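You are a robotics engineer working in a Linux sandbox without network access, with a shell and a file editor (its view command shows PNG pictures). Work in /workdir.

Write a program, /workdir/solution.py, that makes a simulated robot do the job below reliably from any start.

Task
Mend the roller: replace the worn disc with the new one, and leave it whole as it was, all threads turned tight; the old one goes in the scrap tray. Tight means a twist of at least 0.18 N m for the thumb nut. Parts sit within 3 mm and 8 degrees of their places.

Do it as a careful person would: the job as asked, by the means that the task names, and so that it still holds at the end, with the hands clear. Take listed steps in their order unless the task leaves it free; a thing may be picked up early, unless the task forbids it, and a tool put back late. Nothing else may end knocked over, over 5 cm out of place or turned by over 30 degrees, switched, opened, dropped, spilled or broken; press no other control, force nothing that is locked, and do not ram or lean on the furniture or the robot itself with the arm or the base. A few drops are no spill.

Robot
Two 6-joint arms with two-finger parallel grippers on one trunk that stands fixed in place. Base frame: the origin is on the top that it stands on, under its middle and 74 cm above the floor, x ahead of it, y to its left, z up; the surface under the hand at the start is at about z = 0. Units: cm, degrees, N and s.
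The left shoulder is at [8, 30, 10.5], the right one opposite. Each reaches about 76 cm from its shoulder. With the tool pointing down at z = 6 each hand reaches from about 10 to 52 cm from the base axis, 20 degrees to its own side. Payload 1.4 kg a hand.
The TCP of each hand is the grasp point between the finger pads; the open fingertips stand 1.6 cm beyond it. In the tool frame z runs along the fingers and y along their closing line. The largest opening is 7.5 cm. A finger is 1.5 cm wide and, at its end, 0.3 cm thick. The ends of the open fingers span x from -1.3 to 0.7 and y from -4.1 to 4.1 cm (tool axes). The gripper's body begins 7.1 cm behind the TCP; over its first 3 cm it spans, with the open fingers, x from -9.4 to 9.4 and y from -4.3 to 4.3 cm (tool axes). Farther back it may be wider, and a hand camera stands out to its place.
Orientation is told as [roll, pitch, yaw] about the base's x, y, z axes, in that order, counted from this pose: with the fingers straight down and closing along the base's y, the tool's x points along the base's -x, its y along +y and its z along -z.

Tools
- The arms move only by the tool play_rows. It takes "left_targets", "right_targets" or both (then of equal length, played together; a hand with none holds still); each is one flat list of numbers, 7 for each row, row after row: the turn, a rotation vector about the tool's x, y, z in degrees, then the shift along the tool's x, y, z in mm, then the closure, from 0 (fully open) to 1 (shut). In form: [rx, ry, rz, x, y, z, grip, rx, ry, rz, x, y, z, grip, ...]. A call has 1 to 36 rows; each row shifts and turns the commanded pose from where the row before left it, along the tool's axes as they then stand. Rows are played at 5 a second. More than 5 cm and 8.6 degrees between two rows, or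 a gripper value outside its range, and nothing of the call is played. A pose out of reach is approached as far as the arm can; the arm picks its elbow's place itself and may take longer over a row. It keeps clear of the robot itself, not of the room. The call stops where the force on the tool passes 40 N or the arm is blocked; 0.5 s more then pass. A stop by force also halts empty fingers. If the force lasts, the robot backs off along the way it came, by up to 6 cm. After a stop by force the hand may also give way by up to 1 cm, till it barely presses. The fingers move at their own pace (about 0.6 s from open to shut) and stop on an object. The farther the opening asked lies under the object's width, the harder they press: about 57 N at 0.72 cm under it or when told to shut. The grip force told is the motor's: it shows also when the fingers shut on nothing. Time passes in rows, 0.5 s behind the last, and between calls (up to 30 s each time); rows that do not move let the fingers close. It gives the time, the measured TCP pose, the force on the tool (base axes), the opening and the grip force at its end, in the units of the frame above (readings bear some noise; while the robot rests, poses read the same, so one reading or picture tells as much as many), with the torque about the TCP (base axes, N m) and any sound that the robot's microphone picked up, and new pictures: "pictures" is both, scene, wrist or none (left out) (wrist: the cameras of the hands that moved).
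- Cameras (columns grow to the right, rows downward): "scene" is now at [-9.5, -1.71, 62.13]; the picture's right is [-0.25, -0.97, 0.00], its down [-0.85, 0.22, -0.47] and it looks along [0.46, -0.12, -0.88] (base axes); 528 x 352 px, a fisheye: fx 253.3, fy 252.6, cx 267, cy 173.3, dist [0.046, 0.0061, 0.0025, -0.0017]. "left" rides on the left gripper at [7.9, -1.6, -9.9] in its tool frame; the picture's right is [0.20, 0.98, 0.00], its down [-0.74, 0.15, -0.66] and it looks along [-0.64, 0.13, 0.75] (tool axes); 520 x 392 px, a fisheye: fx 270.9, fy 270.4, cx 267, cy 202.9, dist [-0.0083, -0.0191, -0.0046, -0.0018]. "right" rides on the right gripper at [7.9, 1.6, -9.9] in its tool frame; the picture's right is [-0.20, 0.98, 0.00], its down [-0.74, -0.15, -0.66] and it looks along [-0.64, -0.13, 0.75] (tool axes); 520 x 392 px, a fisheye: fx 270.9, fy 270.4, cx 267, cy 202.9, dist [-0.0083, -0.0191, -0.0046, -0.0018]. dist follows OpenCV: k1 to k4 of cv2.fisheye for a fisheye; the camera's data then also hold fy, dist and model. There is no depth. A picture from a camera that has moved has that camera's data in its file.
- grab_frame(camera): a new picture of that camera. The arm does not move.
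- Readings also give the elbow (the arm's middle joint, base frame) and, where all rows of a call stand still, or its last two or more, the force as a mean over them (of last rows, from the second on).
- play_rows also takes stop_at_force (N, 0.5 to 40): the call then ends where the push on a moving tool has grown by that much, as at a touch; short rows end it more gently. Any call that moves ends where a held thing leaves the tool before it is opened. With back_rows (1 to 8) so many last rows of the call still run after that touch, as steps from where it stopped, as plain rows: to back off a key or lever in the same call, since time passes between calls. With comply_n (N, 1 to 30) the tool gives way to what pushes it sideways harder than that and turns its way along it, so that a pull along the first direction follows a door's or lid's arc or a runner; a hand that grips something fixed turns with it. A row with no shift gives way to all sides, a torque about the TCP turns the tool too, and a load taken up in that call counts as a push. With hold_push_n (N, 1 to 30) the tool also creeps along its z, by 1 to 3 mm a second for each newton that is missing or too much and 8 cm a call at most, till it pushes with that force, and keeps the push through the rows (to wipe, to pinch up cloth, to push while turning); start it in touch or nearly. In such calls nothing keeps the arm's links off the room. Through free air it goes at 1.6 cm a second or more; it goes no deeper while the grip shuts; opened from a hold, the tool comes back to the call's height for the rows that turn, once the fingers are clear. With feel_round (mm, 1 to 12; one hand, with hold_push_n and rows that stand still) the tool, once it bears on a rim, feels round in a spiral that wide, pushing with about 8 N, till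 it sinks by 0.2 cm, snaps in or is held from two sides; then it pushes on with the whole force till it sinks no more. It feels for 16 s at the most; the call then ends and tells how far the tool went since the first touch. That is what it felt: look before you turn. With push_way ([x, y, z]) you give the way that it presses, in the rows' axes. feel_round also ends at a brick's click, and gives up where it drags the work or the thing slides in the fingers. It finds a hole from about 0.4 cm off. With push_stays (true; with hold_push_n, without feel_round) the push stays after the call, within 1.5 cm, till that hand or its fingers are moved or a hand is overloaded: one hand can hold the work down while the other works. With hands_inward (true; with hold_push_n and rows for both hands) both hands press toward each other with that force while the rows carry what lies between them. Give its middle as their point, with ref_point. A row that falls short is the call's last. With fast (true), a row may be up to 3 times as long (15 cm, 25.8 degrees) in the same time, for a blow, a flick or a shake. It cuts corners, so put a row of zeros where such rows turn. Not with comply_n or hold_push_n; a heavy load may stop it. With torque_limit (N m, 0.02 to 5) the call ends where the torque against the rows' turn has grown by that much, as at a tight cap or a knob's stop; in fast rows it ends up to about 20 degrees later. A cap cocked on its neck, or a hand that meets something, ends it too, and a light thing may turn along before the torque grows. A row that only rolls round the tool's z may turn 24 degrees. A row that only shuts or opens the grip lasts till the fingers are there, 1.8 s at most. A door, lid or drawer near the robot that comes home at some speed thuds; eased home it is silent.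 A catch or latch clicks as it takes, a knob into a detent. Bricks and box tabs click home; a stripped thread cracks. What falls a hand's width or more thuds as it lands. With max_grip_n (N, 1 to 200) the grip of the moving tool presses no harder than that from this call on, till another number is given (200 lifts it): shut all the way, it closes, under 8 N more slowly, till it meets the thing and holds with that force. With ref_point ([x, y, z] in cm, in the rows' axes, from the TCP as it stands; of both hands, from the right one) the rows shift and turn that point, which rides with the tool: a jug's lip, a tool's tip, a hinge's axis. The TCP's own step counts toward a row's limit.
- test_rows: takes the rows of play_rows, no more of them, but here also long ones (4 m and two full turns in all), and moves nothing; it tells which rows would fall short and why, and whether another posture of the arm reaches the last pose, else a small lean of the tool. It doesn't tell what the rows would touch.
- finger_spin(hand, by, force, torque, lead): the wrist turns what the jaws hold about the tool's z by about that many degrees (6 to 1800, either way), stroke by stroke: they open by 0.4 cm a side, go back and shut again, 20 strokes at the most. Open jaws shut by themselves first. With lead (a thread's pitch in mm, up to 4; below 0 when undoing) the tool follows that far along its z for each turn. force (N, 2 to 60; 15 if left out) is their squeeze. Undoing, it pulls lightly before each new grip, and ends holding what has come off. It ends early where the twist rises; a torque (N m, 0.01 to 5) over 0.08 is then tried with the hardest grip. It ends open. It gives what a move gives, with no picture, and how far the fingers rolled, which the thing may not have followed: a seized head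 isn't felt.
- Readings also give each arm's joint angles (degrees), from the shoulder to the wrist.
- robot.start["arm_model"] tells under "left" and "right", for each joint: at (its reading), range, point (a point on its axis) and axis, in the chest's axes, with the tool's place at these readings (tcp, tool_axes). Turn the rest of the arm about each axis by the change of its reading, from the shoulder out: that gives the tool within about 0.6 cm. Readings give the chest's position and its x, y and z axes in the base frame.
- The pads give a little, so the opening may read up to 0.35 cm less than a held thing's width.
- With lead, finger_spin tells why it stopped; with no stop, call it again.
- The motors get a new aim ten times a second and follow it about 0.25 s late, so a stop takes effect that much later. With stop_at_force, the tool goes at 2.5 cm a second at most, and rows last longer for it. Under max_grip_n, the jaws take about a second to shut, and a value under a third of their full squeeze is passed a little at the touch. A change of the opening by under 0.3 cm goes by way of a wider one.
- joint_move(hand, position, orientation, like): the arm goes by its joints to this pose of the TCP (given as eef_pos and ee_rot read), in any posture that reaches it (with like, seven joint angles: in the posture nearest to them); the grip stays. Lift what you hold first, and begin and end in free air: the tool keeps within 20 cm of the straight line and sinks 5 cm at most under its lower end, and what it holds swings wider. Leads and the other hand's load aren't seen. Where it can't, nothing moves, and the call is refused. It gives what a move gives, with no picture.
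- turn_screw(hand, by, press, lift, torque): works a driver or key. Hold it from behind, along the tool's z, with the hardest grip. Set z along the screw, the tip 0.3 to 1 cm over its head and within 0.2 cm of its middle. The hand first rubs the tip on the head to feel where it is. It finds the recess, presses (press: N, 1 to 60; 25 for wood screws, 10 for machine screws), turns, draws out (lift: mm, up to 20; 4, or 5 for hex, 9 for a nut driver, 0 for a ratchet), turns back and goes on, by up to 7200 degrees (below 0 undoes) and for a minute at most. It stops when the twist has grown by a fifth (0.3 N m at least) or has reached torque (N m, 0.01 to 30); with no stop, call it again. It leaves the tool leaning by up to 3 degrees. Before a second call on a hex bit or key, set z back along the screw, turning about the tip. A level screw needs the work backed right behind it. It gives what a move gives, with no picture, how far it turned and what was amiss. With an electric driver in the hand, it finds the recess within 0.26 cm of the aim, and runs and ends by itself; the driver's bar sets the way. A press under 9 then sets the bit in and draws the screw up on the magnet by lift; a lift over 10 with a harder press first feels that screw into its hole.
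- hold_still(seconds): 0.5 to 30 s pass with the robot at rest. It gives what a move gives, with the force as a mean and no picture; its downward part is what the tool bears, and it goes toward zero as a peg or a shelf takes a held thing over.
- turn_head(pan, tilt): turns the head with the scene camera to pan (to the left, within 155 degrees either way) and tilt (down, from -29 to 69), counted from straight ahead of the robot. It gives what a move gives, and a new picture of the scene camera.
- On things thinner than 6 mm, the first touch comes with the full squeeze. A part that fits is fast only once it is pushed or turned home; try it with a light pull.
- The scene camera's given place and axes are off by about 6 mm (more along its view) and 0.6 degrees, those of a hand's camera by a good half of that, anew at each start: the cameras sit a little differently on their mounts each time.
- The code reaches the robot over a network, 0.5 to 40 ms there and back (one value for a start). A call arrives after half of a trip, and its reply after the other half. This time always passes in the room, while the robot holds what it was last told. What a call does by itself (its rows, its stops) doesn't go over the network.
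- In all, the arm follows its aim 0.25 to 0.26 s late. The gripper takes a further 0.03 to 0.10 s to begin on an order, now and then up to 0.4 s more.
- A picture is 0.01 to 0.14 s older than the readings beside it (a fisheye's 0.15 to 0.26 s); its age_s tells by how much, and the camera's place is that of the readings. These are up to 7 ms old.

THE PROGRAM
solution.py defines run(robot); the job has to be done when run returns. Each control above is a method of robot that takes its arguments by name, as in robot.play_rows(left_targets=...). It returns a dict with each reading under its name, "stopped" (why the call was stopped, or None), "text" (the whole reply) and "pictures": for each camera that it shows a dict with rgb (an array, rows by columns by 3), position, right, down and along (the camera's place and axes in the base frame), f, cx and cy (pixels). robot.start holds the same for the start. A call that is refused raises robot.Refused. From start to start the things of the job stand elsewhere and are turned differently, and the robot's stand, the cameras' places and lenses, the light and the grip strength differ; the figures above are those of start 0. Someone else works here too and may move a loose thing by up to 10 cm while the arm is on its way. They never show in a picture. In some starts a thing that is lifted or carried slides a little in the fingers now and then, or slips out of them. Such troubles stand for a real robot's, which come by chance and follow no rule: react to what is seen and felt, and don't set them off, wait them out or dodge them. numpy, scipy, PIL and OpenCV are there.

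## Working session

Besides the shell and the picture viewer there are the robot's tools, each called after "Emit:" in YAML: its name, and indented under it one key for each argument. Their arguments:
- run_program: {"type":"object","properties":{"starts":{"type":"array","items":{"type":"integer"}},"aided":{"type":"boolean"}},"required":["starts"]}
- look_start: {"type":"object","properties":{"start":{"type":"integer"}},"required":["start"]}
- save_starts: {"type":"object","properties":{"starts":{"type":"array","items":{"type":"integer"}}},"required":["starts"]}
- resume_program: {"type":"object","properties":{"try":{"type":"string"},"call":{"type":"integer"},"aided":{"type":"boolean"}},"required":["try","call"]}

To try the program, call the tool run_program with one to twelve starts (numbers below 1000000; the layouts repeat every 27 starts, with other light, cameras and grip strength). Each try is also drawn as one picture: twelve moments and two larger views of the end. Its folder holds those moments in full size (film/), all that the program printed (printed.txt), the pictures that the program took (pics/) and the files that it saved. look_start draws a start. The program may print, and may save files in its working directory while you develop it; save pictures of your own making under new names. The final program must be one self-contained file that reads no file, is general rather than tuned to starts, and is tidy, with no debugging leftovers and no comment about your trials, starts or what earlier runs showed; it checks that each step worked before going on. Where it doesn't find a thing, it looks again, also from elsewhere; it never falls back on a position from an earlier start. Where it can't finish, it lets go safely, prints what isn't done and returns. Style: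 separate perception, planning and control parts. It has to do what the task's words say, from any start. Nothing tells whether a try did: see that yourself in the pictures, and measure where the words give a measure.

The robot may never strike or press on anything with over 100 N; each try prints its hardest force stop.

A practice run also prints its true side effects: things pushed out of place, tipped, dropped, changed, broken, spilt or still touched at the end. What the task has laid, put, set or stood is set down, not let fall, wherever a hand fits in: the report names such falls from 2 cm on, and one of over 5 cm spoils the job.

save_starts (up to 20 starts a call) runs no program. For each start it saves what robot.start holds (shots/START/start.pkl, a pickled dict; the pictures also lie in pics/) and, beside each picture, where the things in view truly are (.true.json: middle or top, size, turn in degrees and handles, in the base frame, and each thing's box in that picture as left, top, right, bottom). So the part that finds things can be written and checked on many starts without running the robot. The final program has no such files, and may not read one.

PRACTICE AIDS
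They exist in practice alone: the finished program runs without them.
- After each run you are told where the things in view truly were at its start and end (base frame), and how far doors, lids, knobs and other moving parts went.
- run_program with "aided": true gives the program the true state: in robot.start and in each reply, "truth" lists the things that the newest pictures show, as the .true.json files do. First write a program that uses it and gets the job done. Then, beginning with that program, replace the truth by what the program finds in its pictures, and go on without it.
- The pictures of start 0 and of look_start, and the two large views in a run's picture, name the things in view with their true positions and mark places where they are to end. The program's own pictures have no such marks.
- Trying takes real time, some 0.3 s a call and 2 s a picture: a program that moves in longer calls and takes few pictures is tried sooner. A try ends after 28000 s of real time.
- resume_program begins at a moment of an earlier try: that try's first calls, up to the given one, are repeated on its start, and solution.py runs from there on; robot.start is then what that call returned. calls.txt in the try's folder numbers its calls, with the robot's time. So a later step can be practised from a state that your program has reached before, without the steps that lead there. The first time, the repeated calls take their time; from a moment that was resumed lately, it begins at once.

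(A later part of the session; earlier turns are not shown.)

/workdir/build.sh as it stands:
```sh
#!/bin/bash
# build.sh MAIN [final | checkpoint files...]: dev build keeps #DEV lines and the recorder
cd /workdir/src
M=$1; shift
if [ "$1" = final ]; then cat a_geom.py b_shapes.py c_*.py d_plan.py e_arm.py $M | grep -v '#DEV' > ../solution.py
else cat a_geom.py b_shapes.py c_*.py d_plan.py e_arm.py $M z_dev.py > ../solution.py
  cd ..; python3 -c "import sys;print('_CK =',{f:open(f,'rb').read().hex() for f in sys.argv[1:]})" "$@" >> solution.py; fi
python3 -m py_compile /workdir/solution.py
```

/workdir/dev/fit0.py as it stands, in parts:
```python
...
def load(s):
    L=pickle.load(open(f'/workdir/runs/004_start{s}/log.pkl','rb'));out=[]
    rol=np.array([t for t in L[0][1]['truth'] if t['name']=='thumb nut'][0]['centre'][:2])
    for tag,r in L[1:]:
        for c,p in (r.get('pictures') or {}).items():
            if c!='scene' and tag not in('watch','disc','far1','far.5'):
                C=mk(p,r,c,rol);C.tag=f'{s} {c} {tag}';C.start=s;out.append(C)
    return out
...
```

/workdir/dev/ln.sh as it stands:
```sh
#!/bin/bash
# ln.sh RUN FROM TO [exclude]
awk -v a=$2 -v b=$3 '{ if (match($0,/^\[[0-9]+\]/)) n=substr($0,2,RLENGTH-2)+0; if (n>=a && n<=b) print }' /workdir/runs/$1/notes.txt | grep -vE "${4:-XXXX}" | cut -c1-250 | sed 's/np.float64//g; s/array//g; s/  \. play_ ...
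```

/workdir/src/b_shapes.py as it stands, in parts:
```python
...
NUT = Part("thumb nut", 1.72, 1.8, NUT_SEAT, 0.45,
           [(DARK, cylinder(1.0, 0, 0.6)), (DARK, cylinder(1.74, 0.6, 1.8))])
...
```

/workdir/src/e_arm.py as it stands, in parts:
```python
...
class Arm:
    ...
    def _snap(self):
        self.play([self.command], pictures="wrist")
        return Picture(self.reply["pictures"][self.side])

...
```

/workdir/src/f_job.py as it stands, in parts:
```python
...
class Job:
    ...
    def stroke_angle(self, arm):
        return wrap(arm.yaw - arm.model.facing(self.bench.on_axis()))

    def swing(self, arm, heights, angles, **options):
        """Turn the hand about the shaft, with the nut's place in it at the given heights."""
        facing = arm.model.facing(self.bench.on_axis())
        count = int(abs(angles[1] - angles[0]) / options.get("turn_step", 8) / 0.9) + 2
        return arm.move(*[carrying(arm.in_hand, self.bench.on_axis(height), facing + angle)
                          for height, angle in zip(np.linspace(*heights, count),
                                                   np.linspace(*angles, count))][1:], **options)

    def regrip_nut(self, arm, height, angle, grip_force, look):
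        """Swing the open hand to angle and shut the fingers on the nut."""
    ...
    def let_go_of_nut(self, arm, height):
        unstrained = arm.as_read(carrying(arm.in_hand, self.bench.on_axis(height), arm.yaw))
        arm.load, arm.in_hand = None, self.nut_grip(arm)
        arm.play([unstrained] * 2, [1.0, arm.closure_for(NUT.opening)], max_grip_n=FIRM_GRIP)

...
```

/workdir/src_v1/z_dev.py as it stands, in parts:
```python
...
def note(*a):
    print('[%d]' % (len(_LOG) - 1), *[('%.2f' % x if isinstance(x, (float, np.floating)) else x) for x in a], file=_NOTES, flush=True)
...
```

```bash
cd /workdir; cat src/x5.py; grep -E "\] (tighten|stroke 1[4-9]|undo)|UNDO|TRUTH thumb" runs/013_start0/notes.txt | tail -48 | cut -c1-100 | sed 's/  */ /g' | paste - - ; grep -vE "play_r|register|route" runs/011_start0/notes.txt | tail -150 | cut -c1-60 | sed 's/  */ /g' | paste - - - - | tail -40
```

```text
def run(robot):
    J,_=restore(robot)
    b=J.bench;A=J.nearest_arm(b.on_axis());A.in_hand=J.nut_grip(A);h=NUT.seat
    J.reach_over_shaft(A,NUT,carrying(A.in_hand,b.on_axis(h),A.model.facing(b.on_axis())))
    def ty():
        A._snap(); return [t['yaw'] for t in A.reply['truth'] if t['name']=='thumb nut'][0]
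    def ramp(tag,a0,a1,d,lim=9):
        J.regrip_nut(A,h,a0,200,True)
        for a in np.arange(a0,a1,d):
            J.swing(A,(h,h),(a,a+d),rest=1); t=A.torque[2]; note('EXP',tag,'%.1f'%J.stroke_angle(A),t,ty())
            if abs(t)>lim: break
        J.let_go_of_nut(A,h); note('EXP released',ty())
    ramp('undo',-20,25,1.5)
    ramp('tight',30,-40,-1.5,0.5)
    ramp('undo',-20,25,1.5)
[342] TRUTH thumb nut [25.9, 3.1, 17.5] -177.00 0	[359] TRUTH thumb nut [26.0, 3.0, 15.2] 114.00 0
[385] TRUTH thumb nut [26.0, 3.0, 14.9] 21.00 0	[410] TRUTH thumb nut [26.0, 3.0, 14.6] -68.00 0
[419] stroke 14 True -67.40 13.67 [25.45 3.66 13.79 0.86 0.66 -7.47]	[423] stroke 15 True -67.56 13.62 [25.36 3.74 13.75 0.77 0.65 -7.63]
[426] TRUTH thumb nut [26.0, 3.0, 14.5] -114.00 0	[431] tighten 68.00 0.05 [ 25.77 3.05 15.52 0.55 -30.18 122.18]
[432] tighten 62.00 -0.01 [ 25.66 3.03 15.54 0.83 -30.16 116.37]	[433] tighten 56.00 0.02 [ 25.62 3. 15.53 0.9 -30.22 110.67]
[434] tighten 50.00 0.02 [ 25.51 3.01 15.52 1.04 -30.14 104.38]	[435] tighten 44.00 0.04 [ 25.45 2.99 15.53 1.14 -30.16 98.38]
[436] tighten 38.00 0.00 [ 25.39 3. 15.51 1.01 -29.98 92.51]	[437] tighten 32.00 0.00 [ 25.33 3. 15.5 0.96 -29.98 86.23]
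[438] tighten 26.00 -0.01 [ 25.26 2.99 15.54 0.87 -29.8 80.36]	[439] tighten 20.00 0.07 [ 25.2 3. 15.54 1.06 -29.8 73.99]
[440] tighten 14.00 0.03 [ 25.15 3.02 15.55 1.02 -29.52 68.13]	[441] tighten 8.00 0.03 [ 25.07 3.04 15.54 0.97 -29.56 62.36]
[442] tighten 2.00 0.02 [ 25.02 3.07 15.54 0.89 -29.49 56.11]	[443] tighten -4.00 0.05 [ 24.98 3.13 15.57 1.01 -29.64 50.04]
[444] tighten -10.00 0.04 [ 24.93 3.2 15.56 1. -29.7 43.88]	[445] tighten -16.00 0.01 [ 24.87 3.26 15.57 0.99 -29.68 38.01]
[446] tighten -22.00 -0.02 [ 24.86 3.31 15.58 0.86 -29.47 32.15]	[447] tighten -28.00 0.07 [ 24.82 3.33 15.6 0.93 -29.47 25.97]
[448] tighten -34.00 0.05 [ 24.77 3.45 15.6 0.78 -29.38 19.6 ]	[449] tighten -40.00 0.03 [ 24.79 3.47 15.61 0.86 -29.42 14.31]
[450] tighten -46.00 -0.02 [ 24.76 3.58 15.61 0.69 -29.16 7.82]	[451] tighten -52.00 0.02 [ 24.77 3.65 15.65 0.76 -29.31 2.42]
[452] tighten -58.00 0.64 [ 24.76 3.71 15.69 -0.89 -29.25 0.07]	[452] stroke 16 True -60.28 13.60 [25.36 3.68 13.65 -0.78 0.75 -0.37]
[456] TRUTH thumb nut [26.0, 3.0, 14.5] 122.00 0	[457] UNDO TEST
[466] undo -20.00 -0.22 0.57	[467] undo -17.50 -0.63 0.98
[468] undo -15.00 -0.74 2.40	[469] undo -12.50 -0.81 4.97
[470] undo -10.00 -0.73 8.01	[471] undo -7.50 -0.66 10.65
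[472] undo -5.00 -0.50 13.86	[473] undo -2.50 -0.59 15.83
[474] undo 0.00 -0.73 17.72	[475] undo 2.50 -0.88 19.24
[476] undo 5.00 -0.94 21.11	[477] undo 7.50 -0.92 23.65
[478] undo 10.00 -0.82 26.69	[479] undo 12.50 -0.75 29.53
[480] undo 15.00 -0.68 32.56	[481] undo 17.50 -0.66 35.40
[86] TRUTH thumb nut [26.0, 3.0, 14.5] -54.00 0	[86] EXP tight 23.4 0.05 -54.00	[88] TRUTH thumb nut [26.0, 3.0, 14.5] -55.00 0	[88] EXP tight 21.9 0.02 -55.00
[90] TRUTH thumb nut [26.0, 3.0, 14.5] -57.00 0	[90] EXP tight 20.4 0.05 -57.00	[92] TRUTH thumb nut [26.0, 3.0, 14.5] -59.00 0	[92] EXP tight 18.9 0.01 -59.00
[94] TRUTH thumb nut [26.0, 3.0, 14.5] -60.00 0	[94] EXP tight 17.5 0.07 -60.00	[96] TRUTH thumb nut [26.0, 3.0, 14.5] -62.00 0	[96] EXP tight 15.7 0.03 -62.00
[98] TRUTH thumb nut [26.0, 3.0, 14.5] -64.00 0	[98] EXP tight 14.3 0.05 -64.00	[100] TRUTH thumb nut [26.0, 3.0, 14.5] -66.00 0	[100] EXP tight 12.6 0.07 -66.00
[102] TRUTH thumb nut [26.0, 3.0, 14.5] -67.00 0	[102] EXP tight 11.1 0.04 -67.00	[104] TRUTH thumb nut [26.0, 3.0, 14.5] -69.00 0	[104] EXP tight 9.8 0.08 -69.00
[106] TRUTH thumb nut [26.0, 3.0, 14.5] -70.00 0	[106] EXP tight 8.2 0.06 -70.00	[108] TRUTH end flange [26.0, 3.0, 13.1] -90.00 0	[108] TRUTH thumb nut [26.0, 3.0, 14.5] -72.00 0
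[108] TRUTH worn disc [26.0, 3.0, 11.6] -90.00 0	[108] EXP tight 6.8 0.05 -72.00	[110] TRUTH thumb nut [26.0, 3.0, 14.5] -74.00 0	[110] EXP tight 5.2 0.01 -74.00
[112] TRUTH thumb nut [26.0, 3.0, 14.5] -75.00 0	[112] EXP tight 3.9 0.06 -75.00	[114] TRUTH thumb nut [26.0, 3.0, 14.5] -77.00 0	[114] EXP tight 2.2 0.07 -77.00
[116] TRUTH thumb nut [26.0, 3.0, 14.5] -78.00 0	[116] EXP tight 0.9 0.07 -78.00	[118] TRUTH thumb nut [26.0, 3.0, 14.5] -80.00 0	[118] EXP tight -0.8 0.06 -80.00
[120] TRUTH thumb nut [26.0, 3.0, 14.5] -82.00 0	[120] EXP tight -2.0 0.09 -82.00	[122] TRUTH thumb nut [26.0, 3.0, 14.5] -83.00 0	[122] EXP tight -3.7 0.06 -83.00
[124] TRUTH end flange [26.0, 3.0, 13.1] -91.00 0	[124] TRUTH thumb nut [26.0, 3.0, 14.5] -85.00 0	[124] EXP tight -4.9 0.12 -85.00	[126] TRUTH thumb nut [26.0, 3.0, 14.5] -87.00 0
[126] EXP tight -6.8 0.07 -87.00	[128] TRUTH thumb nut [26.0, 3.0, 14.5] -88.00 0	[128] EXP tight -7.7 0.07 -88.00	[130] TRUTH thumb nut [26.0, 3.0, 14.5] -90.00 0
[130] EXP tight -9.2 0.12 -90.00	[132] TRUTH thumb nut [26.0, 3.0, 14.5] -91.00 0	[132] TRUTH worn disc [26.0, 3.0, 11.6] -91.00 0	[132] EXP tight -10.7 0.10 -91.00
[134] TRUTH thumb nut [26.0, 3.0, 14.5] -93.00 0	[134] EXP tight -12.0 0.15 -93.00	[136] TRUTH thumb nut [26.0, 3.0, 14.5] -94.00 0	[136] EXP tight -13.4 0.18 -94.00
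[138] TRUTH thumb nut [26.0, 3.0, 14.5] -96.00 0	[138] EXP tight -15.2 0.17 -96.00	[140] TRUTH thumb nut [26.0, 3.0, 14.5] -97.00 0	[140] EXP tight -16.7 0.24 -97.00
[142] TRUTH thumb nut [26.0, 3.0, 14.5] -99.00 0	[142] EXP tight -18.1 0.16 -99.00	[144] TRUTH thumb nut [26.0, 3.0, 14.5] -100.00 0	[144] EXP tight -19.0 0.23 -100.00
[146] TRUTH thumb nut [26.0, 3.0, 14.5] -101.00 0	[146] EXP tight -20.6 0.21 -101.00	[148] TRUTH thumb nut [26.0, 3.0, 14.5] -103.00 0	[148] EXP tight -22.0 0.21 -103.00
[150] TRUTH thumb nut [26.0, 3.0, 14.5] -104.00 0	[150] EXP tight -23.2 0.23 -104.00	[152] TRUTH thumb nut [26.0, 3.0, 14.5] -106.00 0	[152] EXP tight -25.0 0.29 -106.00
[154] TRUTH thumb nut [26.0, 3.0, 14.5] -107.00 0	[154] EXP tight -26.3 0.26 -107.00	[156] TRUTH thumb nut [26.0, 3.0, 14.5] -108.00 0	[156] EXP tight -27.6 0.27 -108.00
[158] TRUTH thumb nut [26.0, 3.0, 14.5] -110.00 0	[158] EXP tight -29.0 0.34 -110.00	[160] TRUTH thumb nut [26.0, 3.0, 14.5] -111.00 0	[160] EXP tight -30.0 0.35 -111.00
[162] TRUTH thumb nut [26.0, 3.0, 14.5] -112.00 0	[162] EXP tight -31.5 0.38 -112.00	[164] TRUTH thumb nut [26.0, 3.0, 14.5] -113.00 0	[164] EXP tight -32.8 0.43 -113.00
[166] TRUTH thumb nut [26.0, 3.0, 14.5] -115.00 0	[166] EXP tight -34.2 0.45 -115.00	[168] TRUTH thumb nut [26.0, 3.0, 14.5] -116.00 0	[168] EXP tight -35.9 0.51 -116.00
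[170] EXP released -116.00	[176] EXP undo -19.9 -0.17 -116.00	[178] EXP undo -19.7 -0.32 -116.00	[180] TRUTH thumb nut [26.0, 3.0, 14.5] -115.00 0
[180] EXP undo -18.4 -0.40 -115.00	[182] TRUTH thumb nut [26.0, 3.0, 14.5] -114.00 0	[182] EXP undo -17.1 -0.37 -114.00	[184] TRUTH thumb nut [26.0, 3.0, 14.5] -112.00 0
[184] EXP undo -15.3 -0.35 -112.00	[186] TRUTH thumb nut [26.0, 3.0, 14.5] -110.00 0	[186] EXP undo -13.5 -0.32 -110.00	[188] TRUTH thumb nut [26.0, 3.0, 14.5] -109.00 0
[188] EXP undo -11.9 -0.34 -109.00	[190] TRUTH thumb nut [26.0, 3.0, 14.5] -107.00 0	[190] EXP undo -10.3 -0.36 -107.00	[192] TRUTH thumb nut [26.0, 3.0, 14.5] -105.00 0
[192] EXP undo -8.4 -0.27 -105.00	[194] TRUTH thumb nut [26.0, 3.0, 14.5] -104.00 0	[194] EXP undo -7.0 -0.24 -104.00	[196] TRUTH thumb nut [26.0, 3.0, 14.5] -102.00 0
[196] EXP undo -5.3 -0.16 -102.00	[198] TRUTH thumb nut [26.0, 3.0, 14.5] -101.00 0	[198] EXP undo -3.7 -0.18 -101.00	[200] TRUTH thumb nut [26.0, 3.0, 14.5] -99.00 0
[200] EXP undo -2.0 -0.18 -99.00	[202] TRUTH thumb nut [26.0, 3.0, 14.5] -97.00 0	[202] EXP undo -0.3 -0.14 -97.00	[204] TRUTH thumb nut [26.0, 3.0, 14.5] -96.00 0
[204] EXP undo 1.2 -0.13 -96.00	[206] TRUTH thumb nut [26.0, 3.0, 14.5] -94.00 0	[206] EXP undo 2.9 -0.11 -94.00	[208] TRUTH thumb nut [26.0, 3.0, 14.5] -92.00 0
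[208] EXP undo 4.4 -0.10 -92.00	[210] TRUTH thumb nut [26.0, 3.0, 14.5] -91.00 0	[210] EXP undo 6.0 -0.08 -91.00	[212] TRUTH thumb nut [26.0, 3.0, 14.5] -89.00 0
[212] EXP undo 7.5 -0.08 -89.00	[214] TRUTH thumb nut [26.0, 3.0, 14.5] -88.00 0	[214] TRUTH worn disc [26.0, 3.0, 11.6] -90.00 0	[214] EXP undo 9.3 -0.06 -88.00
[216] TRUTH thumb nut [26.0, 3.0, 14.5] -86.00 0	[216] EXP undo 10.6 -0.12 -86.00	[218] TRUTH thumb nut [26.0, 3.0, 14.5] -85.00 0	[218] EXP undo 12.2 -0.04 -85.00
[220] TRUTH thumb nut [26.0, 3.0, 14.5] -83.00 0	[220] EXP undo 13.7 -0.05 -83.00	[222] TRUTH thumb nut [26.0, 3.0, 14.5] -81.00 0	[222] EXP undo 15.5 -0.04 -81.00
[224] TRUTH thumb nut [26.0, 3.0, 14.5] -80.00 0	[224] EXP undo 16.9 -0.05 -80.00	[226] TRUTH end flange [26.0, 3.0, 13.1] -90.00 0	[226] TRUTH thumb nut [26.0, 3.0, 14.5] -79.00 0
[226] EXP undo 18.3 -0.04 -79.00	[228] TRUTH thumb nut [26.0, 3.0, 14.5] -77.00 0	[228] EXP undo 19.7 -0.06 -77.00	[230] TRUTH thumb nut [26.0, 3.0, 14.5] -76.00 0
[230] EXP undo 21.2 -0.02 -76.00	[232] TRUTH thumb nut [26.0, 3.0, 14.5] -74.00 0	[232] EXP undo 22.7 -0.01 -74.00	[234] TRUTH thumb nut [26.0, 3.0, 14.5] -73.00 0
[234] EXP undo 24.3 -0.01 -73.00	[236] EXP released -73.00		
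```

```bash
cd /workdir; ls runs/012_start15/ck*; python3 - <<'EOF'
import pickle
L=pickle.load(open('runs/013_start0/log.pkl','rb'))
print([t for t in L[456][2]['truth'] if 'nut' in t['name'] or 'flange' in t['name']]); print([k for k in L[452][2]])
EOF
dev/ln.sh 013_start0 449 456 "register|route" | cut -c1-170; dev/ln.sh 013_start0 464 483 "register|route|undo" | cut -c1-170
cat > src/x7.py <<'EOF'


def _ty(A):
    A._snap(); return [(t['yaw'],t['centre'][2],t['tilt']) for t in A.reply['truth'] if t['name'] in ('thumb nut','end flange')]
def _ramp(J,A,tag,a0,a1,d,lim=9,h=NUT.seat):
    for a in np.arange(a0,a1,d):
        J.swing(A,(h,h),(a,a+d),rest=1); t=A.torque[2]; y=_ty(A); note('EXP',tag,'%.1f'%J.stroke_angle(A),t,A.torque[2],A.opening,y)
        if abs(t)>lim: break
def _tighten(J,A,h):
    _ramp(J,A,'run',68,-36,-13,0.3)
    _ramp(J,A,'tight',-36,-68,-1,0.3)
    J.let_go_of_nut(A,h); note('EXP released',_ty(A))
    for k in range(2):
        J.regrip_nut(A,h,-50,200,True);_ramp(J,A,'undo',-50,50,4);J.let_go_of_nut(A,h); note('EXP released',_ty(A))
    for k in range(2):
        J.regrip_nut(A,h,60,200,True);_ramp(J,A,'tight',60,-60,-4,0.4);t=A.torque[2];J.let_go_of_nut(A,h); note('EXP released',_ty(A))
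        if t>0.3: break
    return True
Job.tighten=_tighten
EOF
./build.sh "f_job.py x7.py" runs/012_start15/ck_6*
```

```text
runs/012_start15/ck_1_call26.pkl
runs/012_start15/ck_2_call111.pkl
runs/012_start15/ck_3_call127.pkl
runs/012_start15/ck_4_call149.pkl
runs/012_start15/ck_5_call189.pkl
runs/012_start15/ck_6_call221.pkl
runs/012_start15/ck_7_call332.pkl
runs/012_start15/ck_8_call333.pkl
[{'name': 'end flange', 'centre': [26.1, 3.0, 13.1], 'size': [4.3, 4.3, 1.0], 'yaw': -89.0, 'tilt': 0, 'foot_top_z': [12.6, 13.6]}, {'name': 'thumb nut', 'centre': [26.0, 3.0, 14.5], 'size': [3.3, 3.3, 1.8], 'yaw': 122.0, 'tilt': 0, 'foot_top_z': [13.6, 15.4]}]
['stopped', 'text', 'time', 'left_eef_pos', 'left_ee_rot', 'left_ft_force', 'left_mean force', 'left_wrist_torque', 'left_width', 'left_grasp_force', 'left_joint angles', 'left_elbow', 'right_eef_pos', 'right_ee_rot', 'right_ft_force', 'right_mean force', 'right_wrist_torque', 'right_width', 'right_grasp_force', 'right_joint angles', 'right_elbow', "right joints allow a turn about the tool's z of", 'chest position', 'chest axes', 'head pan, tilt', 'truth', 'pictures']
[449] r t657 [25.89, 2.95, 16.16] [-0.8, -30.8, 16.4] F [-0.68, -1.1, -1.04] T [-0.09, 0.05, 0.03] w 3.26 57.00
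[449] tighten -40.00 0.03 [ 24.79 3.47 15.61 0.86 -29.42 14.31]
[450] r t658 [25.84, 3.04, 16.17] [-0.8, -30.6, 9.9] F [-0.68, -2.01, -1.4] T [-0.05, 0.01, -0.02] w 3.26 56.60
[450] tighten -46.00 -0.02 [ 24.76 3.58 15.61 0.69 -29.16 7.82]
[451] r t659 [25.83, 3.11, 16.21] [-0.6, -30.8, 4.5] F [-0.37, -2.01, -0.33] T [-0.13, 0.13, 0.02] w 3.26 56.40
[451] tighten -52.00 0.02 [ 24.77 3.65 15.65 0.76 -29.31 2.42]
[452] r t660 [25.81, 3.16, 16.25] [-2.2, -30.7, 2.2] F [1.35, -1.66, -1.21] T [-0.14, 0.22, 0.64] w 3.26 56.70
[452] tighten -58.00 0.64 [ 24.76 3.71 15.69 -0.89 -29.25 0.07]
[452] stroke 16 True -60.28 13.60 [25.36 3.68 13.65 -0.78 0.75 -0.37]
[453] r t661 [25.99, 3.23, 15.95] [-1.4, -31.1, 2.0] F [0.0, 1.1, 1.1] T [-0.05, 0.02, 0.0] w 5.47 0.10
[454] r t662 [26.11, 3.27, 19.09] [-1.2, -31.2, 2.1] F [-0.6, -2.0, -1.3] T [0.03, -0.04, 0.03] w 5.47 0.10
[455] r t664 [25.71, 1.19, 19.36] [-2.1, -18.2, 61.9] F [1.3, 3.0, 1.4] T [-0.03, -0.02, -0.04] w 5.47 0.10
[456] r t665 [25.71, 1.19, 19.34] [-2.2, -18.2, 62.0] F [0.48, 0.59, 0.51] T [0.01, -0.01, -0.02] w 5.47 0.10
[456] TRUTH thumb nut [26.0, 3.0, 14.5] 122.00 0
[456] fit thumb nut 63 0.74 1.00 [25.4 3.59 13.53 0.19 -0.12 -0.63] [-0.03 0.01 -0.07] 
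[456] CHECKPOINT 7 call 456
[464] l t678 [25.47, 1.69, 16.18] [0.2, -19.4, -72.6] F [2.5, -1.6, 1.7] T [-0.02, -0.01, 0.0] w 5.51 0.00
[465] l t680 [25.38, 1.7, 16.12] [-0.2, -19.4, -72.6] F [0.16, -0.08, 0.04] T [0.03, -0.09, 0.07] w 3.33 57.20
[466] l t681 [25.38, 1.7, 16.11] [-0.2, -19.3, -72.4] F [0.29, 1.65, 0.01] T [-0.05, 0.01, -0.22] w 3.33 56.70
[467] l t682 [25.37, 1.71, 16.12] [-0.1, -19.2, -72.0] F [1.57, 0.96, 0.06] T [-0.09, 0.16, -0.63] w 3.33 57.10
[468] l t683 [25.42, 1.73, 16.13] [0.0, -19.2, -70.6] F [1.58, 0.18, 1.08] T [0.01, 0.17, -0.74] w 3.33 57.40
[469] l t684 [25.49, 1.79, 16.13] [-0.1, -19.0, -68.0] F [0.97, 0.46, 0.03] T [0.06, 0.06, -0.81] w 3.33 56.30
[470] l t686 [25.48, 1.76, 16.13] [-0.3, -19.0, -64.9] F [1.35, 0.58, -0.05] T [-0.04, 0.45, -0.73] w 3.30 55.50
[471] l t687 [25.44, 1.72, 16.14] [-0.5, -19.0, -62.2] F [1.83, 0.73, -0.31] T [-0.06, 0.22, -0.66] w 3.30 55.20
[472] l t688 [25.43, 1.68, 16.15] [-0.8, -19.1, -58.9] F [1.09, -0.32, -0.32] T [-0.02, -0.11, -0.5] w 3.26 53.90
[473] l t689 [25.41, 1.72, 16.15] [-0.9, -19.0, -56.9] F [0.49, 1.03, 0.22] T [0.03, 0.08, -0.59] w 3.26 54.10
[474] l t690 [25.4, 1.73, 16.15] [-0.9, -18.9, -55.0] F [1.32, 0.38, 0.4] T [0.02, -0.04, -0.73] w 3.26 53.30
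[475] l t691 [25.41, 1.74, 16.16] [-0.8, -18.9, -53.5] F [1.57, 0.24, 0.41] T [-0.08, 0.32, -0.88] w 3.26 52.80
[476] l t692 [25.4, 1.73, 16.15] [-0.9, -18.8, -51.6] F [1.37, 0.51, 0.33] T [0.13, 0.23, -0.94] w 3.26 53.00
[477] l t694 [25.39, 1.73, 16.15] [-1.1, -18.8, -49.0] F [0.5, 0.54, 0.11] T [0.17, 0.09, -0.92] w 3.26 53.40
[478] l t695 [25.38, 1.72, 16.13] [-1.3, -18.7, -45.9] F [1.46, 0.77, 0.28] T [0.06, 0.07, -0.82] w 3.26 53.40
[479] l t696 [25.37, 1.71, 16.13] [-1.5, -18.6, -43.0] F [0.83, -0.41, 0.7] T [0.31, -0.09, -0.75] w 3.26 52.90
[480] l t697 [25.35, 1.69, 16.13] [-1.7, -18.6, -39.9] F [0.82, 0.33, 0.03] T [0.27, 0.02, -0.68] w 3.26 53.80
[481] l t698 [25.34, 1.68, 16.13] [-1.9, -18.5, -37.0] F [1.35, -0.28, 0.39] T [0.0, 0.19, -0.66] w 3.26 53.30
[482] l t699 [25.34, 1.6, 16.15] [-2.2, -18.5, -36.9] F [-0.4, 0.0, 0.1] T [0.0, 0.02, -0.02] w 5.47 0.10
```

Emit:
resume_program:
  try: "012_start15"
  call: 221
  aided: true

```text
start 15: the program ran to its end; ended at 712 s after 384 calls; force stops 0; side effects: none; picture: runs/014_start15/film.png
truly, at the start (base frame, cm): disc middle [31.0, -2.0, 6.0], turned -90.0 degrees; disc middle [31.0, -2.0, 8.8], turned -90.0 degrees; disc middle [25.8, -25.1, 1.0], turned -157.0 degrees; end flange middle [31.0, -2.0, 13.1], turned -90.0 degrees; thumb nut middle [31.0, -2.0, 14.5], turned -90.0 degrees; worn disc middle [31.0, -2.0, 11.6], turned -90.0 degrees; roll scrap top [26.2, 19.2, 0.4], turned -114.0 degrees; scrap tray middle [26.2, 19.2, 1.8], turned -114.0 degrees; roller leaflet middle [54.3, 0.2, 13.3], turned -97.0 degrees
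truly, at the end (base frame, cm): disc middle [31.0, -2.0, 6.0], turned -90.0 degrees; disc middle [31.0, -2.0, 8.8], turned -90.0 degrees; nylon spacer middle [31.0, -2.0, 10.2], turned -90.0 degrees; disc middle [31.0, -2.0, 11.6], turned -150.0 degrees; end flange middle [31.0, -2.0, 13.1], turned -56.0 degrees; thumb nut middle [31.0, -2.0, 14.5], turned -132.0 degrees; worn disc middle [26.3, 19.3, 1.4], turned -64.0 degrees; roll scrap top [26.2, 19.2, 0.4], turned -114.0 degrees; scrap tray middle [26.2, 19.2, 1.8], turned -114.0 degrees
The roller is mended, its nut is tight, and the worn disc is in the scrap tray.
```

```bash
cd /workdir; d=$(ls -d runs/014*); grep -E "EXP" $d/notes.txt | sed 's/.*EXP //; s/, 13.1, 0//; s/, 14.5, 0//;s/\.0)/)/g' | paste - - - 
```

```text
run 55.5 -0.01 0.01 3.27 [(-56), (-46)]	run 43.0 -0.01 -0.01 3.27 [(-56), (-59)]	run 29.6 0.06 0.04 3.27 [(-56), (-72)]
run 16.8 0.04 0.05 3.27 [(-56), (-85)]	run 3.8 0.03 0.01 3.27 [(-56), (-98)]	run -9.3 0.03 0.03 3.26 [(-56), (-111)]
run -22.1 0.02 0.06 3.26 [(-56), (-124)]	run -35.6 0.02 -0.04 3.26 [(-56), (-137)]	tight -36.1 0.06 0.02 3.26 [(-56), (-137)]
tight -37.4 0.06 0.02 3.26 [(-56), (-139)]	tight -38.6 0.02 0.02 3.26 [(-56), (-140)]	tight -39.1 0.09 0.02 3.26 [(-56), (-140)]
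tight -40.2 0.04 0.03 3.26 [(-56), (-141)]	tight -41.7 0.02 -0.02 3.26 [(-56), (-143)]	tight -42.1 0.04 0.01 3.26 [(-56), (-143)]
tight -43.6 0.04 0.05 3.26 [(-56), (-145)]	tight -44.1 -0.01 0.00 3.26 [(-56), (-145)]	tight -45.0 -0.02 0.02 3.26 [(-56), (-146)]
tight -46.5 -0.01 0.02 3.26 [(-56), (-148)]	tight -47.4 0.00 0.04 3.26 [(-56), (-148)]	tight -48.3 0.03 0.00 3.26 [(-56), (-149)]
tight -49.3 0.06 0.04 3.26 [(-56), (-150)]	tight -50.2 0.04 0.05 3.26 [(-56), (-151)]	tight -51.6 -0.01 0.02 3.26 [(-56), (-153)]
tight -52.7 0.03 -0.02 3.26 [(-56), (-154)]	tight -53.2 0.07 0.03 3.26 [(-56), (-154)]	tight -54.3 0.08 0.04 3.26 [(-56), (-155)]
tight -54.4 0.18 0.20 3.26 [(-56), (-155)]	tight -54.7 0.38 0.36 3.26 [(-56), (-155)]	released [(-56), (-155)]
undo -49.4 -0.64 -0.61 3.29 [(-56), (-155)]	undo -46.8 -0.84 -0.82 3.30 [(-55), (-153)]	undo -43.1 -0.90 -0.87 3.30 [(-55), (-150)]
undo -38.5 -0.77 -0.71 3.30 [(-55), (-146)]	undo -33.9 -0.73 -0.66 3.31 [(-55), (-141)]	undo -29.7 -0.65 -0.55 3.31 [(-55), (-137)]
undo -25.3 -0.54 -0.51 3.31 [(-55), (-133)]	undo -20.3 -0.35 -0.36 3.31 [(-55), (-128)]	undo -15.9 -0.29 -0.33 3.31 [(-55), (-123)]
undo -12.0 -0.26 -0.24 3.31 [(-55), (-119)]	undo -7.8 -0.21 -0.18 3.31 [(-55), (-115)]	undo -3.4 -0.19 -0.12 3.31 [(-55), (-111)]
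undo 0.8 -0.06 -0.11 3.31 [(-55), (-106)]	undo 5.0 -0.13 -0.06 3.31 [(-55), (-102)]	undo 8.8 -0.09 -0.08 3.31 [(-55), (-98)]
undo 13.0 -0.06 -0.07 3.31 [(-55), (-94)]	undo 17.3 -0.07 -0.06 3.31 [(-55), (-90)]	undo 21.7 -0.03 -0.07 3.31 [(-55), (-85)]
undo 25.2 -0.04 -0.09 3.30 [(-55), (-82)]	undo 29.4 -0.08 -0.05 3.30 [(-55), (-77)]	undo 33.7 -0.09 -0.04 3.30 [(-55), (-73)]
undo 37.7 -0.01 -0.02 3.30 [(-54), (-69)]	undo 41.5 -0.01 -0.06 3.30 [(-54), (-65)]	undo 45.7 -0.08 -0.07 3.30 [(-54), (-61)]
undo 49.2 -0.05 -0.07 3.30 [(-54), (-57)]	released [(-54), (-58)]	undo -46.6 -0.02 -0.04 3.26 [(-54), (-55)]
undo -42.7 -0.04 -0.01 3.26 [(-54), (-51)]	undo -38.3 0.04 -0.04 3.26 [(-54), (-47)]	undo -34.5 0.01 0.00 3.26 [(-54), (-43)]
undo -30.4 -0.03 -0.01 3.26 [(-54), (-39)]	undo -26.4 -0.01 0.01 3.26 [(-54), (-35)]	undo -22.6 -0.03 -0.05 3.26 [(-54), (-31)]
undo -18.7 0.03 -0.01 3.26 [(-54), (-27)]	undo -14.2 0.04 0.02 3.26 [(-54), (-23)]	undo -10.4 0.00 0.00 3.26 [(-54), (-19)]
undo -6.5 0.01 0.02 3.26 [(-54), (-15)]	undo -2.4 0.02 -0.05 3.26 [(-54), (-11)]	undo 1.6 -0.02 0.00 3.26 [(-54), (-7)]
undo 5.5 -0.02 -0.03 3.26 [(-54), (-3)]	undo 9.4 -0.03 -0.02 3.26 [(-54), (1)]	undo 13.9 -0.01 0.02 3.26 [(-54), (5)]
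undo 17.5 -0.03 0.01 3.26 [(-54), (9)]	undo 21.3 -0.04 -0.04 3.26 [(-54), (12)]	undo 25.5 0.00 0.00 3.26 [(-54), (17)]
undo 29.5 0.00 -0.02 3.26 [(-54), (21)]	undo 33.6 -0.04 0.01 3.26 [(-54), (25)]	undo 37.3 -0.05 -0.02 3.26 [(-54), (28)]
undo 41.8 -0.01 -0.03 3.26 [(-54), (33)]	undo 46.1 -0.01 0.00 3.26 [(-54), (37)]	undo 49.6 0.00 0.00 3.26 [(-54), (40)]
released [(-54), (40)]	tight 56.9 0.02 -0.04 3.33 [(-54), (37)]	tight 52.7 -0.01 0.03 3.33 [(-54), (33)]
tight 48.4 0.00 0.07 3.33 [(-54), (29)]	tight 44.6 -0.04 0.00 3.33 [(-54), (25)]	tight 41.0 0.02 0.04 3.33 [(-54), (21)]
tight 36.7 0.07 -0.01 3.33 [(-54), (17)]	tight 32.7 -0.02 0.01 3.33 [(-54), (13)]	tight 28.7 0.04 0.00 3.33 [(-54), (9)]
tight 24.8 0.01 0.00 3.33 [(-54), (5)]	tight 20.6 -0.01 0.01 3.33 [(-54), (1)]	tight 16.6 -0.02 0.06 3.33 [(-54), (-3)]
tight 12.8 0.00 -0.02 3.33 [(-54), (-7)]	tight 8.8 0.02 0.00 3.32 [(-54), (-10)]	tight 4.8 0.02 0.06 3.32 [(-54), (-14)]
tight 0.8 0.00 0.01 3.32 [(-54), (-18)]	tight -3.4 0.02 0.00 3.32 [(-54), (-23)]	tight -7.3 -0.01 0.02 3.32 [(-54), (-27)]
tight -11.3 0.00 0.00 3.32 [(-54), (-31)]	tight -15.4 0.02 -0.02 3.32 [(-54), (-35)]	tight -19.4 0.01 -0.05 3.33 [(-54), (-38)]
tight -23.3 -0.04 -0.01 3.32 [(-54), (-42)]	tight -27.2 0.01 -0.03 3.33 [(-54), (-46)]	tight -31.4 0.01 -0.03 3.32 [(-54), (-50)]
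tight -35.2 -0.01 -0.01 3.32 [(-54), (-54)]	tight -39.3 0.05 0.03 3.32 [(-54), (-58)]	tight -43.2 -0.01 -0.06 3.32 [(-54), (-62)]
tight -47.4 0.02 0.02 3.32 [(-54), (-66)]	tight -51.6 0.04 0.00 3.32 [(-54), (-70)]	tight -54.8 -0.01 0.04 3.32 [(-55), (-73)]
tight -59.5 0.00 0.03 3.32 [(-55), (-78)]	released [(-55), (-78)]	tight 56.5 0.02 0.03 3.32 [(-55), (-82)]
tight 52.7 0.03 0.06 3.32 [(-55), (-85)]	tight 48.8 -0.01 0.04 3.32 [(-55), (-89)]	tight 44.9 0.03 0.01 3.32 [(-56), (-93)]
tight 40.7 0.09 0.09 3.32 [(-56), (-97)]	tight 37.1 0.06 0.07 3.32 [(-56), (-101)]	tight 33.1 0.10 0.08 3.32 [(-56), (-104)]
tight 29.2 0.11 0.09 3.32 [(-56), (-108)]	tight 25.8 0.14 0.10 3.31 [(-56), (-111)]	tight 22.0 0.23 0.18 3.31 [(-56), (-115)]
tight 18.1 0.23 0.24 3.31 [(-56), (-119)]	tight 14.2 0.27 0.26 3.31 [(-56), (-122)]	tight 10.4 0.30 0.29 3.29 [(-56), (-125)]
tight 6.5 0.35 0.31 3.27 [(-56), (-125)]	tight 3.1 0.37 0.37 3.27 [(-56), (-128)]	tight -0.5 0.46 0.50 3.26 [(-56), (-132)]
released [(-56), (-132)]		
```

```bash
cd /workdir; f(){ dev/ln.sh $1 $2 $3 "register|route|sink" | grep -E "FOUND|pick|blob|TRUTH|stopped|reach" | cut -c1-130; }; f 013_start1 344 400 | head -30; echo; f 013_start3 171 215 | head -22; echo;  f 013_start5 343 380 | head -24; echo; f 013_start7 141 183
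```

```text
[349] blob thumb nut 0.89 [28. 0.25 0. ]
[349] pick right ((113.96361501076922), 40) 1.85
[352] blob thumb nut 0.84 [28. -0.5 0. ]
[352] FOUND thumb nut 0.60 [27.61 0.26 1.03] 0.06 -36.04
[354] blob thumb nut 0.78 [28.25 -1. 0. ]
[354] FOUND thumb nut 0.65 [27.52 0.66 0.73] 0.12 -21.07
[356] blob thumb nut 0.78 [28.75 -2. 0. ]
[360] blob thumb nut 0.29 [15.5 36.5 0. ]
[361] blob thumb nut 0.17 [ 14.5 -35.75 0. ]
[363] blob thumb nut 0.06 [38.5 29.25 0. ]
[365] blob thumb nut 0.07 [27. 18.25 0. ]
[367] blob thumb nut 0.11 [27. 18.25 0. ]
[369] blob thumb nut 0.35 [48. -1.25 0. ]
[371] blob thumb nut 0.12 [28.5 19.5 0. ]
[373] blob thumb nut 0.20 [38.25 29.75 0. ]
[376] blob thumb nut 0.31 [25.5 -2.25 0. ]
[378] blob thumb nut 0.32 [24. 16.75 0. ]
[380] blob thumb nut 0.26 [25.5 17.5 0. ]
[382] blob thumb nut 0.38 [28. 18.75 0. ]
[382] pick left ((12.895807925580883), 30) 0.12
[386] blob thumb nut 0.15 [28.25 19.5 0. ]
[391] blob thumb nut 0.27 [33.25 20. 0. ]
[393] blob thumb nut 0.12 [ 41.75 -13.25 0. ]
 return self.pick_up(part)
 File "solution.py", line 1437, in pick_up
 raise Trouble(f"the {part.name} was not found within reach")
<run_path>.Trouble: the thumb nut was not found within reach
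[395] r t572 [27.03, -36.94, 17.62] [1.5, 0.5, -21.9] F [-0.7, 0.0, 0.3] T [-0.04, -0.01, -0.02] w 7.51 0.10 right hand out of rea

[176] blob worn disc 0.67 [ 8. -4.75 0. ]
[176] pick right ((125.45042078997606), 40) 0.12
[179] blob worn disc 0.18 [5.75 0.25 0. ]
[183] blob worn disc 0.01 [ 23.25 -37. 0. ]
[184] blob worn disc 0.01 [ 21.5 -35.5 0. ]
[186] blob worn disc 0.00 [-10. -52. 0.]
[188] blob worn disc 0.01 [ 22. -38. 0.]
[190] blob worn disc 0.00 [-10. -52. 0.]
[192] blob worn disc 0.00 [ 21.5 -34.5 0. ]
[194] blob worn disc 0.00 [44.5 49.75 0. ]
[196] blob worn disc 0.00 [-10. -52. 0.]
[199] blob worn disc 0.01 [ 22. -36.75 0. ]
[201] blob worn disc 0.18 [6.75 0.75 0. ]
[203] blob worn disc 0.12 [ 41.25 -10.75 0. ]
[205] blob worn disc 0.08 [ 41.25 -12.25 0. ]
[207] blob worn disc 0.00 [49.5 49.5 0. ]
[209] blob worn disc 0.01 [ 21.75 -36.25 0. ]
 return self.pick_up(part)
 File "solution.py", line 1437, in pick_up
 raise Trouble(f"the {part.name} was not found within reach")
<run_path>.Trouble: the worn disc was not found within reach

[348] blob thumb nut 0.63 [ 6.25 -5.5 0. ]
[348] pick right ((139.39198598029623), 40) 2.27
[351] blob thumb nut 0.25 [15.25 1.5 0. ]
[355] blob thumb nut 0.32 [23. 5.75 0. ]
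[356] blob thumb nut 0.27 [23.25 5.25 0. ]
[358] blob thumb nut 0.27 [16.25 22.5 0. ]
[360] blob thumb nut 0.33 [ 6.75 -2. 0. ]
[362] blob thumb nut 0.33 [11.75 20. 0. ]
[364] blob thumb nut 0.51 [45.75 12.75 0. ]
[364] pick left ((76.546238646721), -20) -2.57
[367] blob thumb nut 0.15 [17.5 -8.25 0. ]
[369] blob thumb nut 0.20 [16.5 3. 0. ]
[371] blob thumb nut 0.28 [37.25 30.25 0. ]
[373] blob thumb nut 0.19 [24. 7.75 0. ]
[375] blob thumb nut 0.51 [ 39.75 -15.25 0. ]
[375] pick right ((3.60088167381522), 40) -1.60
 return self.pick_up(part)
 File "solution.py", line 1437, in pick_up
 raise Trouble(f"the {part.name} was not found within reach")
<run_path>.Trouble: the thumb nut was not found within reach

[146] TRUTH end flange [25.7, -7.7, 14.8] -67.00 65
[152] blob end flange 0.04 [ 2.5 -49.5 0. ]
[153] blob end flange 0.02 [ -0.25 -49.5 0. ]
[154] blob end flange 0.12 [11.5 5. 0. ]
[156] blob end flange 0.47 [15.75 -2.75 0. ]
[156] pick right ((50.275613033176555), 15) 1.49
[160] blob end flange 0.46 [15.5 -0.5 0. ]
[165] blob end flange 0.45 [11. 5.25 0. ]
[165] pick left ((-148.5343365836256), 20) 1.05
[168] blob end flange 0.26 [10.75 -6.5 0. ]
[172] blob end flange 0.74 [ -2.25 -23.75 0. ]
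[172] pick left ((-108.70530595098387), 40) 1.48
[175] blob end flange 0.32 [ -8. -34.25 0. ]
[178] l t282 [-1.57, -23.55, 9.96] [-3.3, -39.9, -100.9] F [0.2, 1.6, -0.7] T [-0.05, 0.03, -0.03] w 6.40 0.00 left hand out of re
[179] l t283 [-1.38, -23.49, 9.95] [-3.2, -39.7, -100.8] F [0.0, 0.3, -0.3] T [0.0, 0.01, -0.01] w 6.40 0.00 left hand out of reac
 return self.pick_up(part)
 File "solution.py", line 1437, in pick_up
[181] l t285 [-1.47, -23.35, 10.18] [-3.4, -39.4, -100.7] F [-0.4, 0.3, 0.7] T [-0.02, 0.0, 0.01] w 7.51 0.10 stops so far: 1 stop
[182] l t286 [-1.43, -23.16, 10.96] [-3.4, -38.8, -100.7] F [0.8, 3.6, -0.4] T [-0.05, 0.0, -0.02] w 7.51 0.00 left hand out of re
[183] l t286 [-1.46, -23.16, 10.98] [-3.4, -38.8, -100.7] F [0.3, 1.1, -0.6] T [-0.05, 0.0, -0.01] w 7.51 0.10 left hand out of re
```

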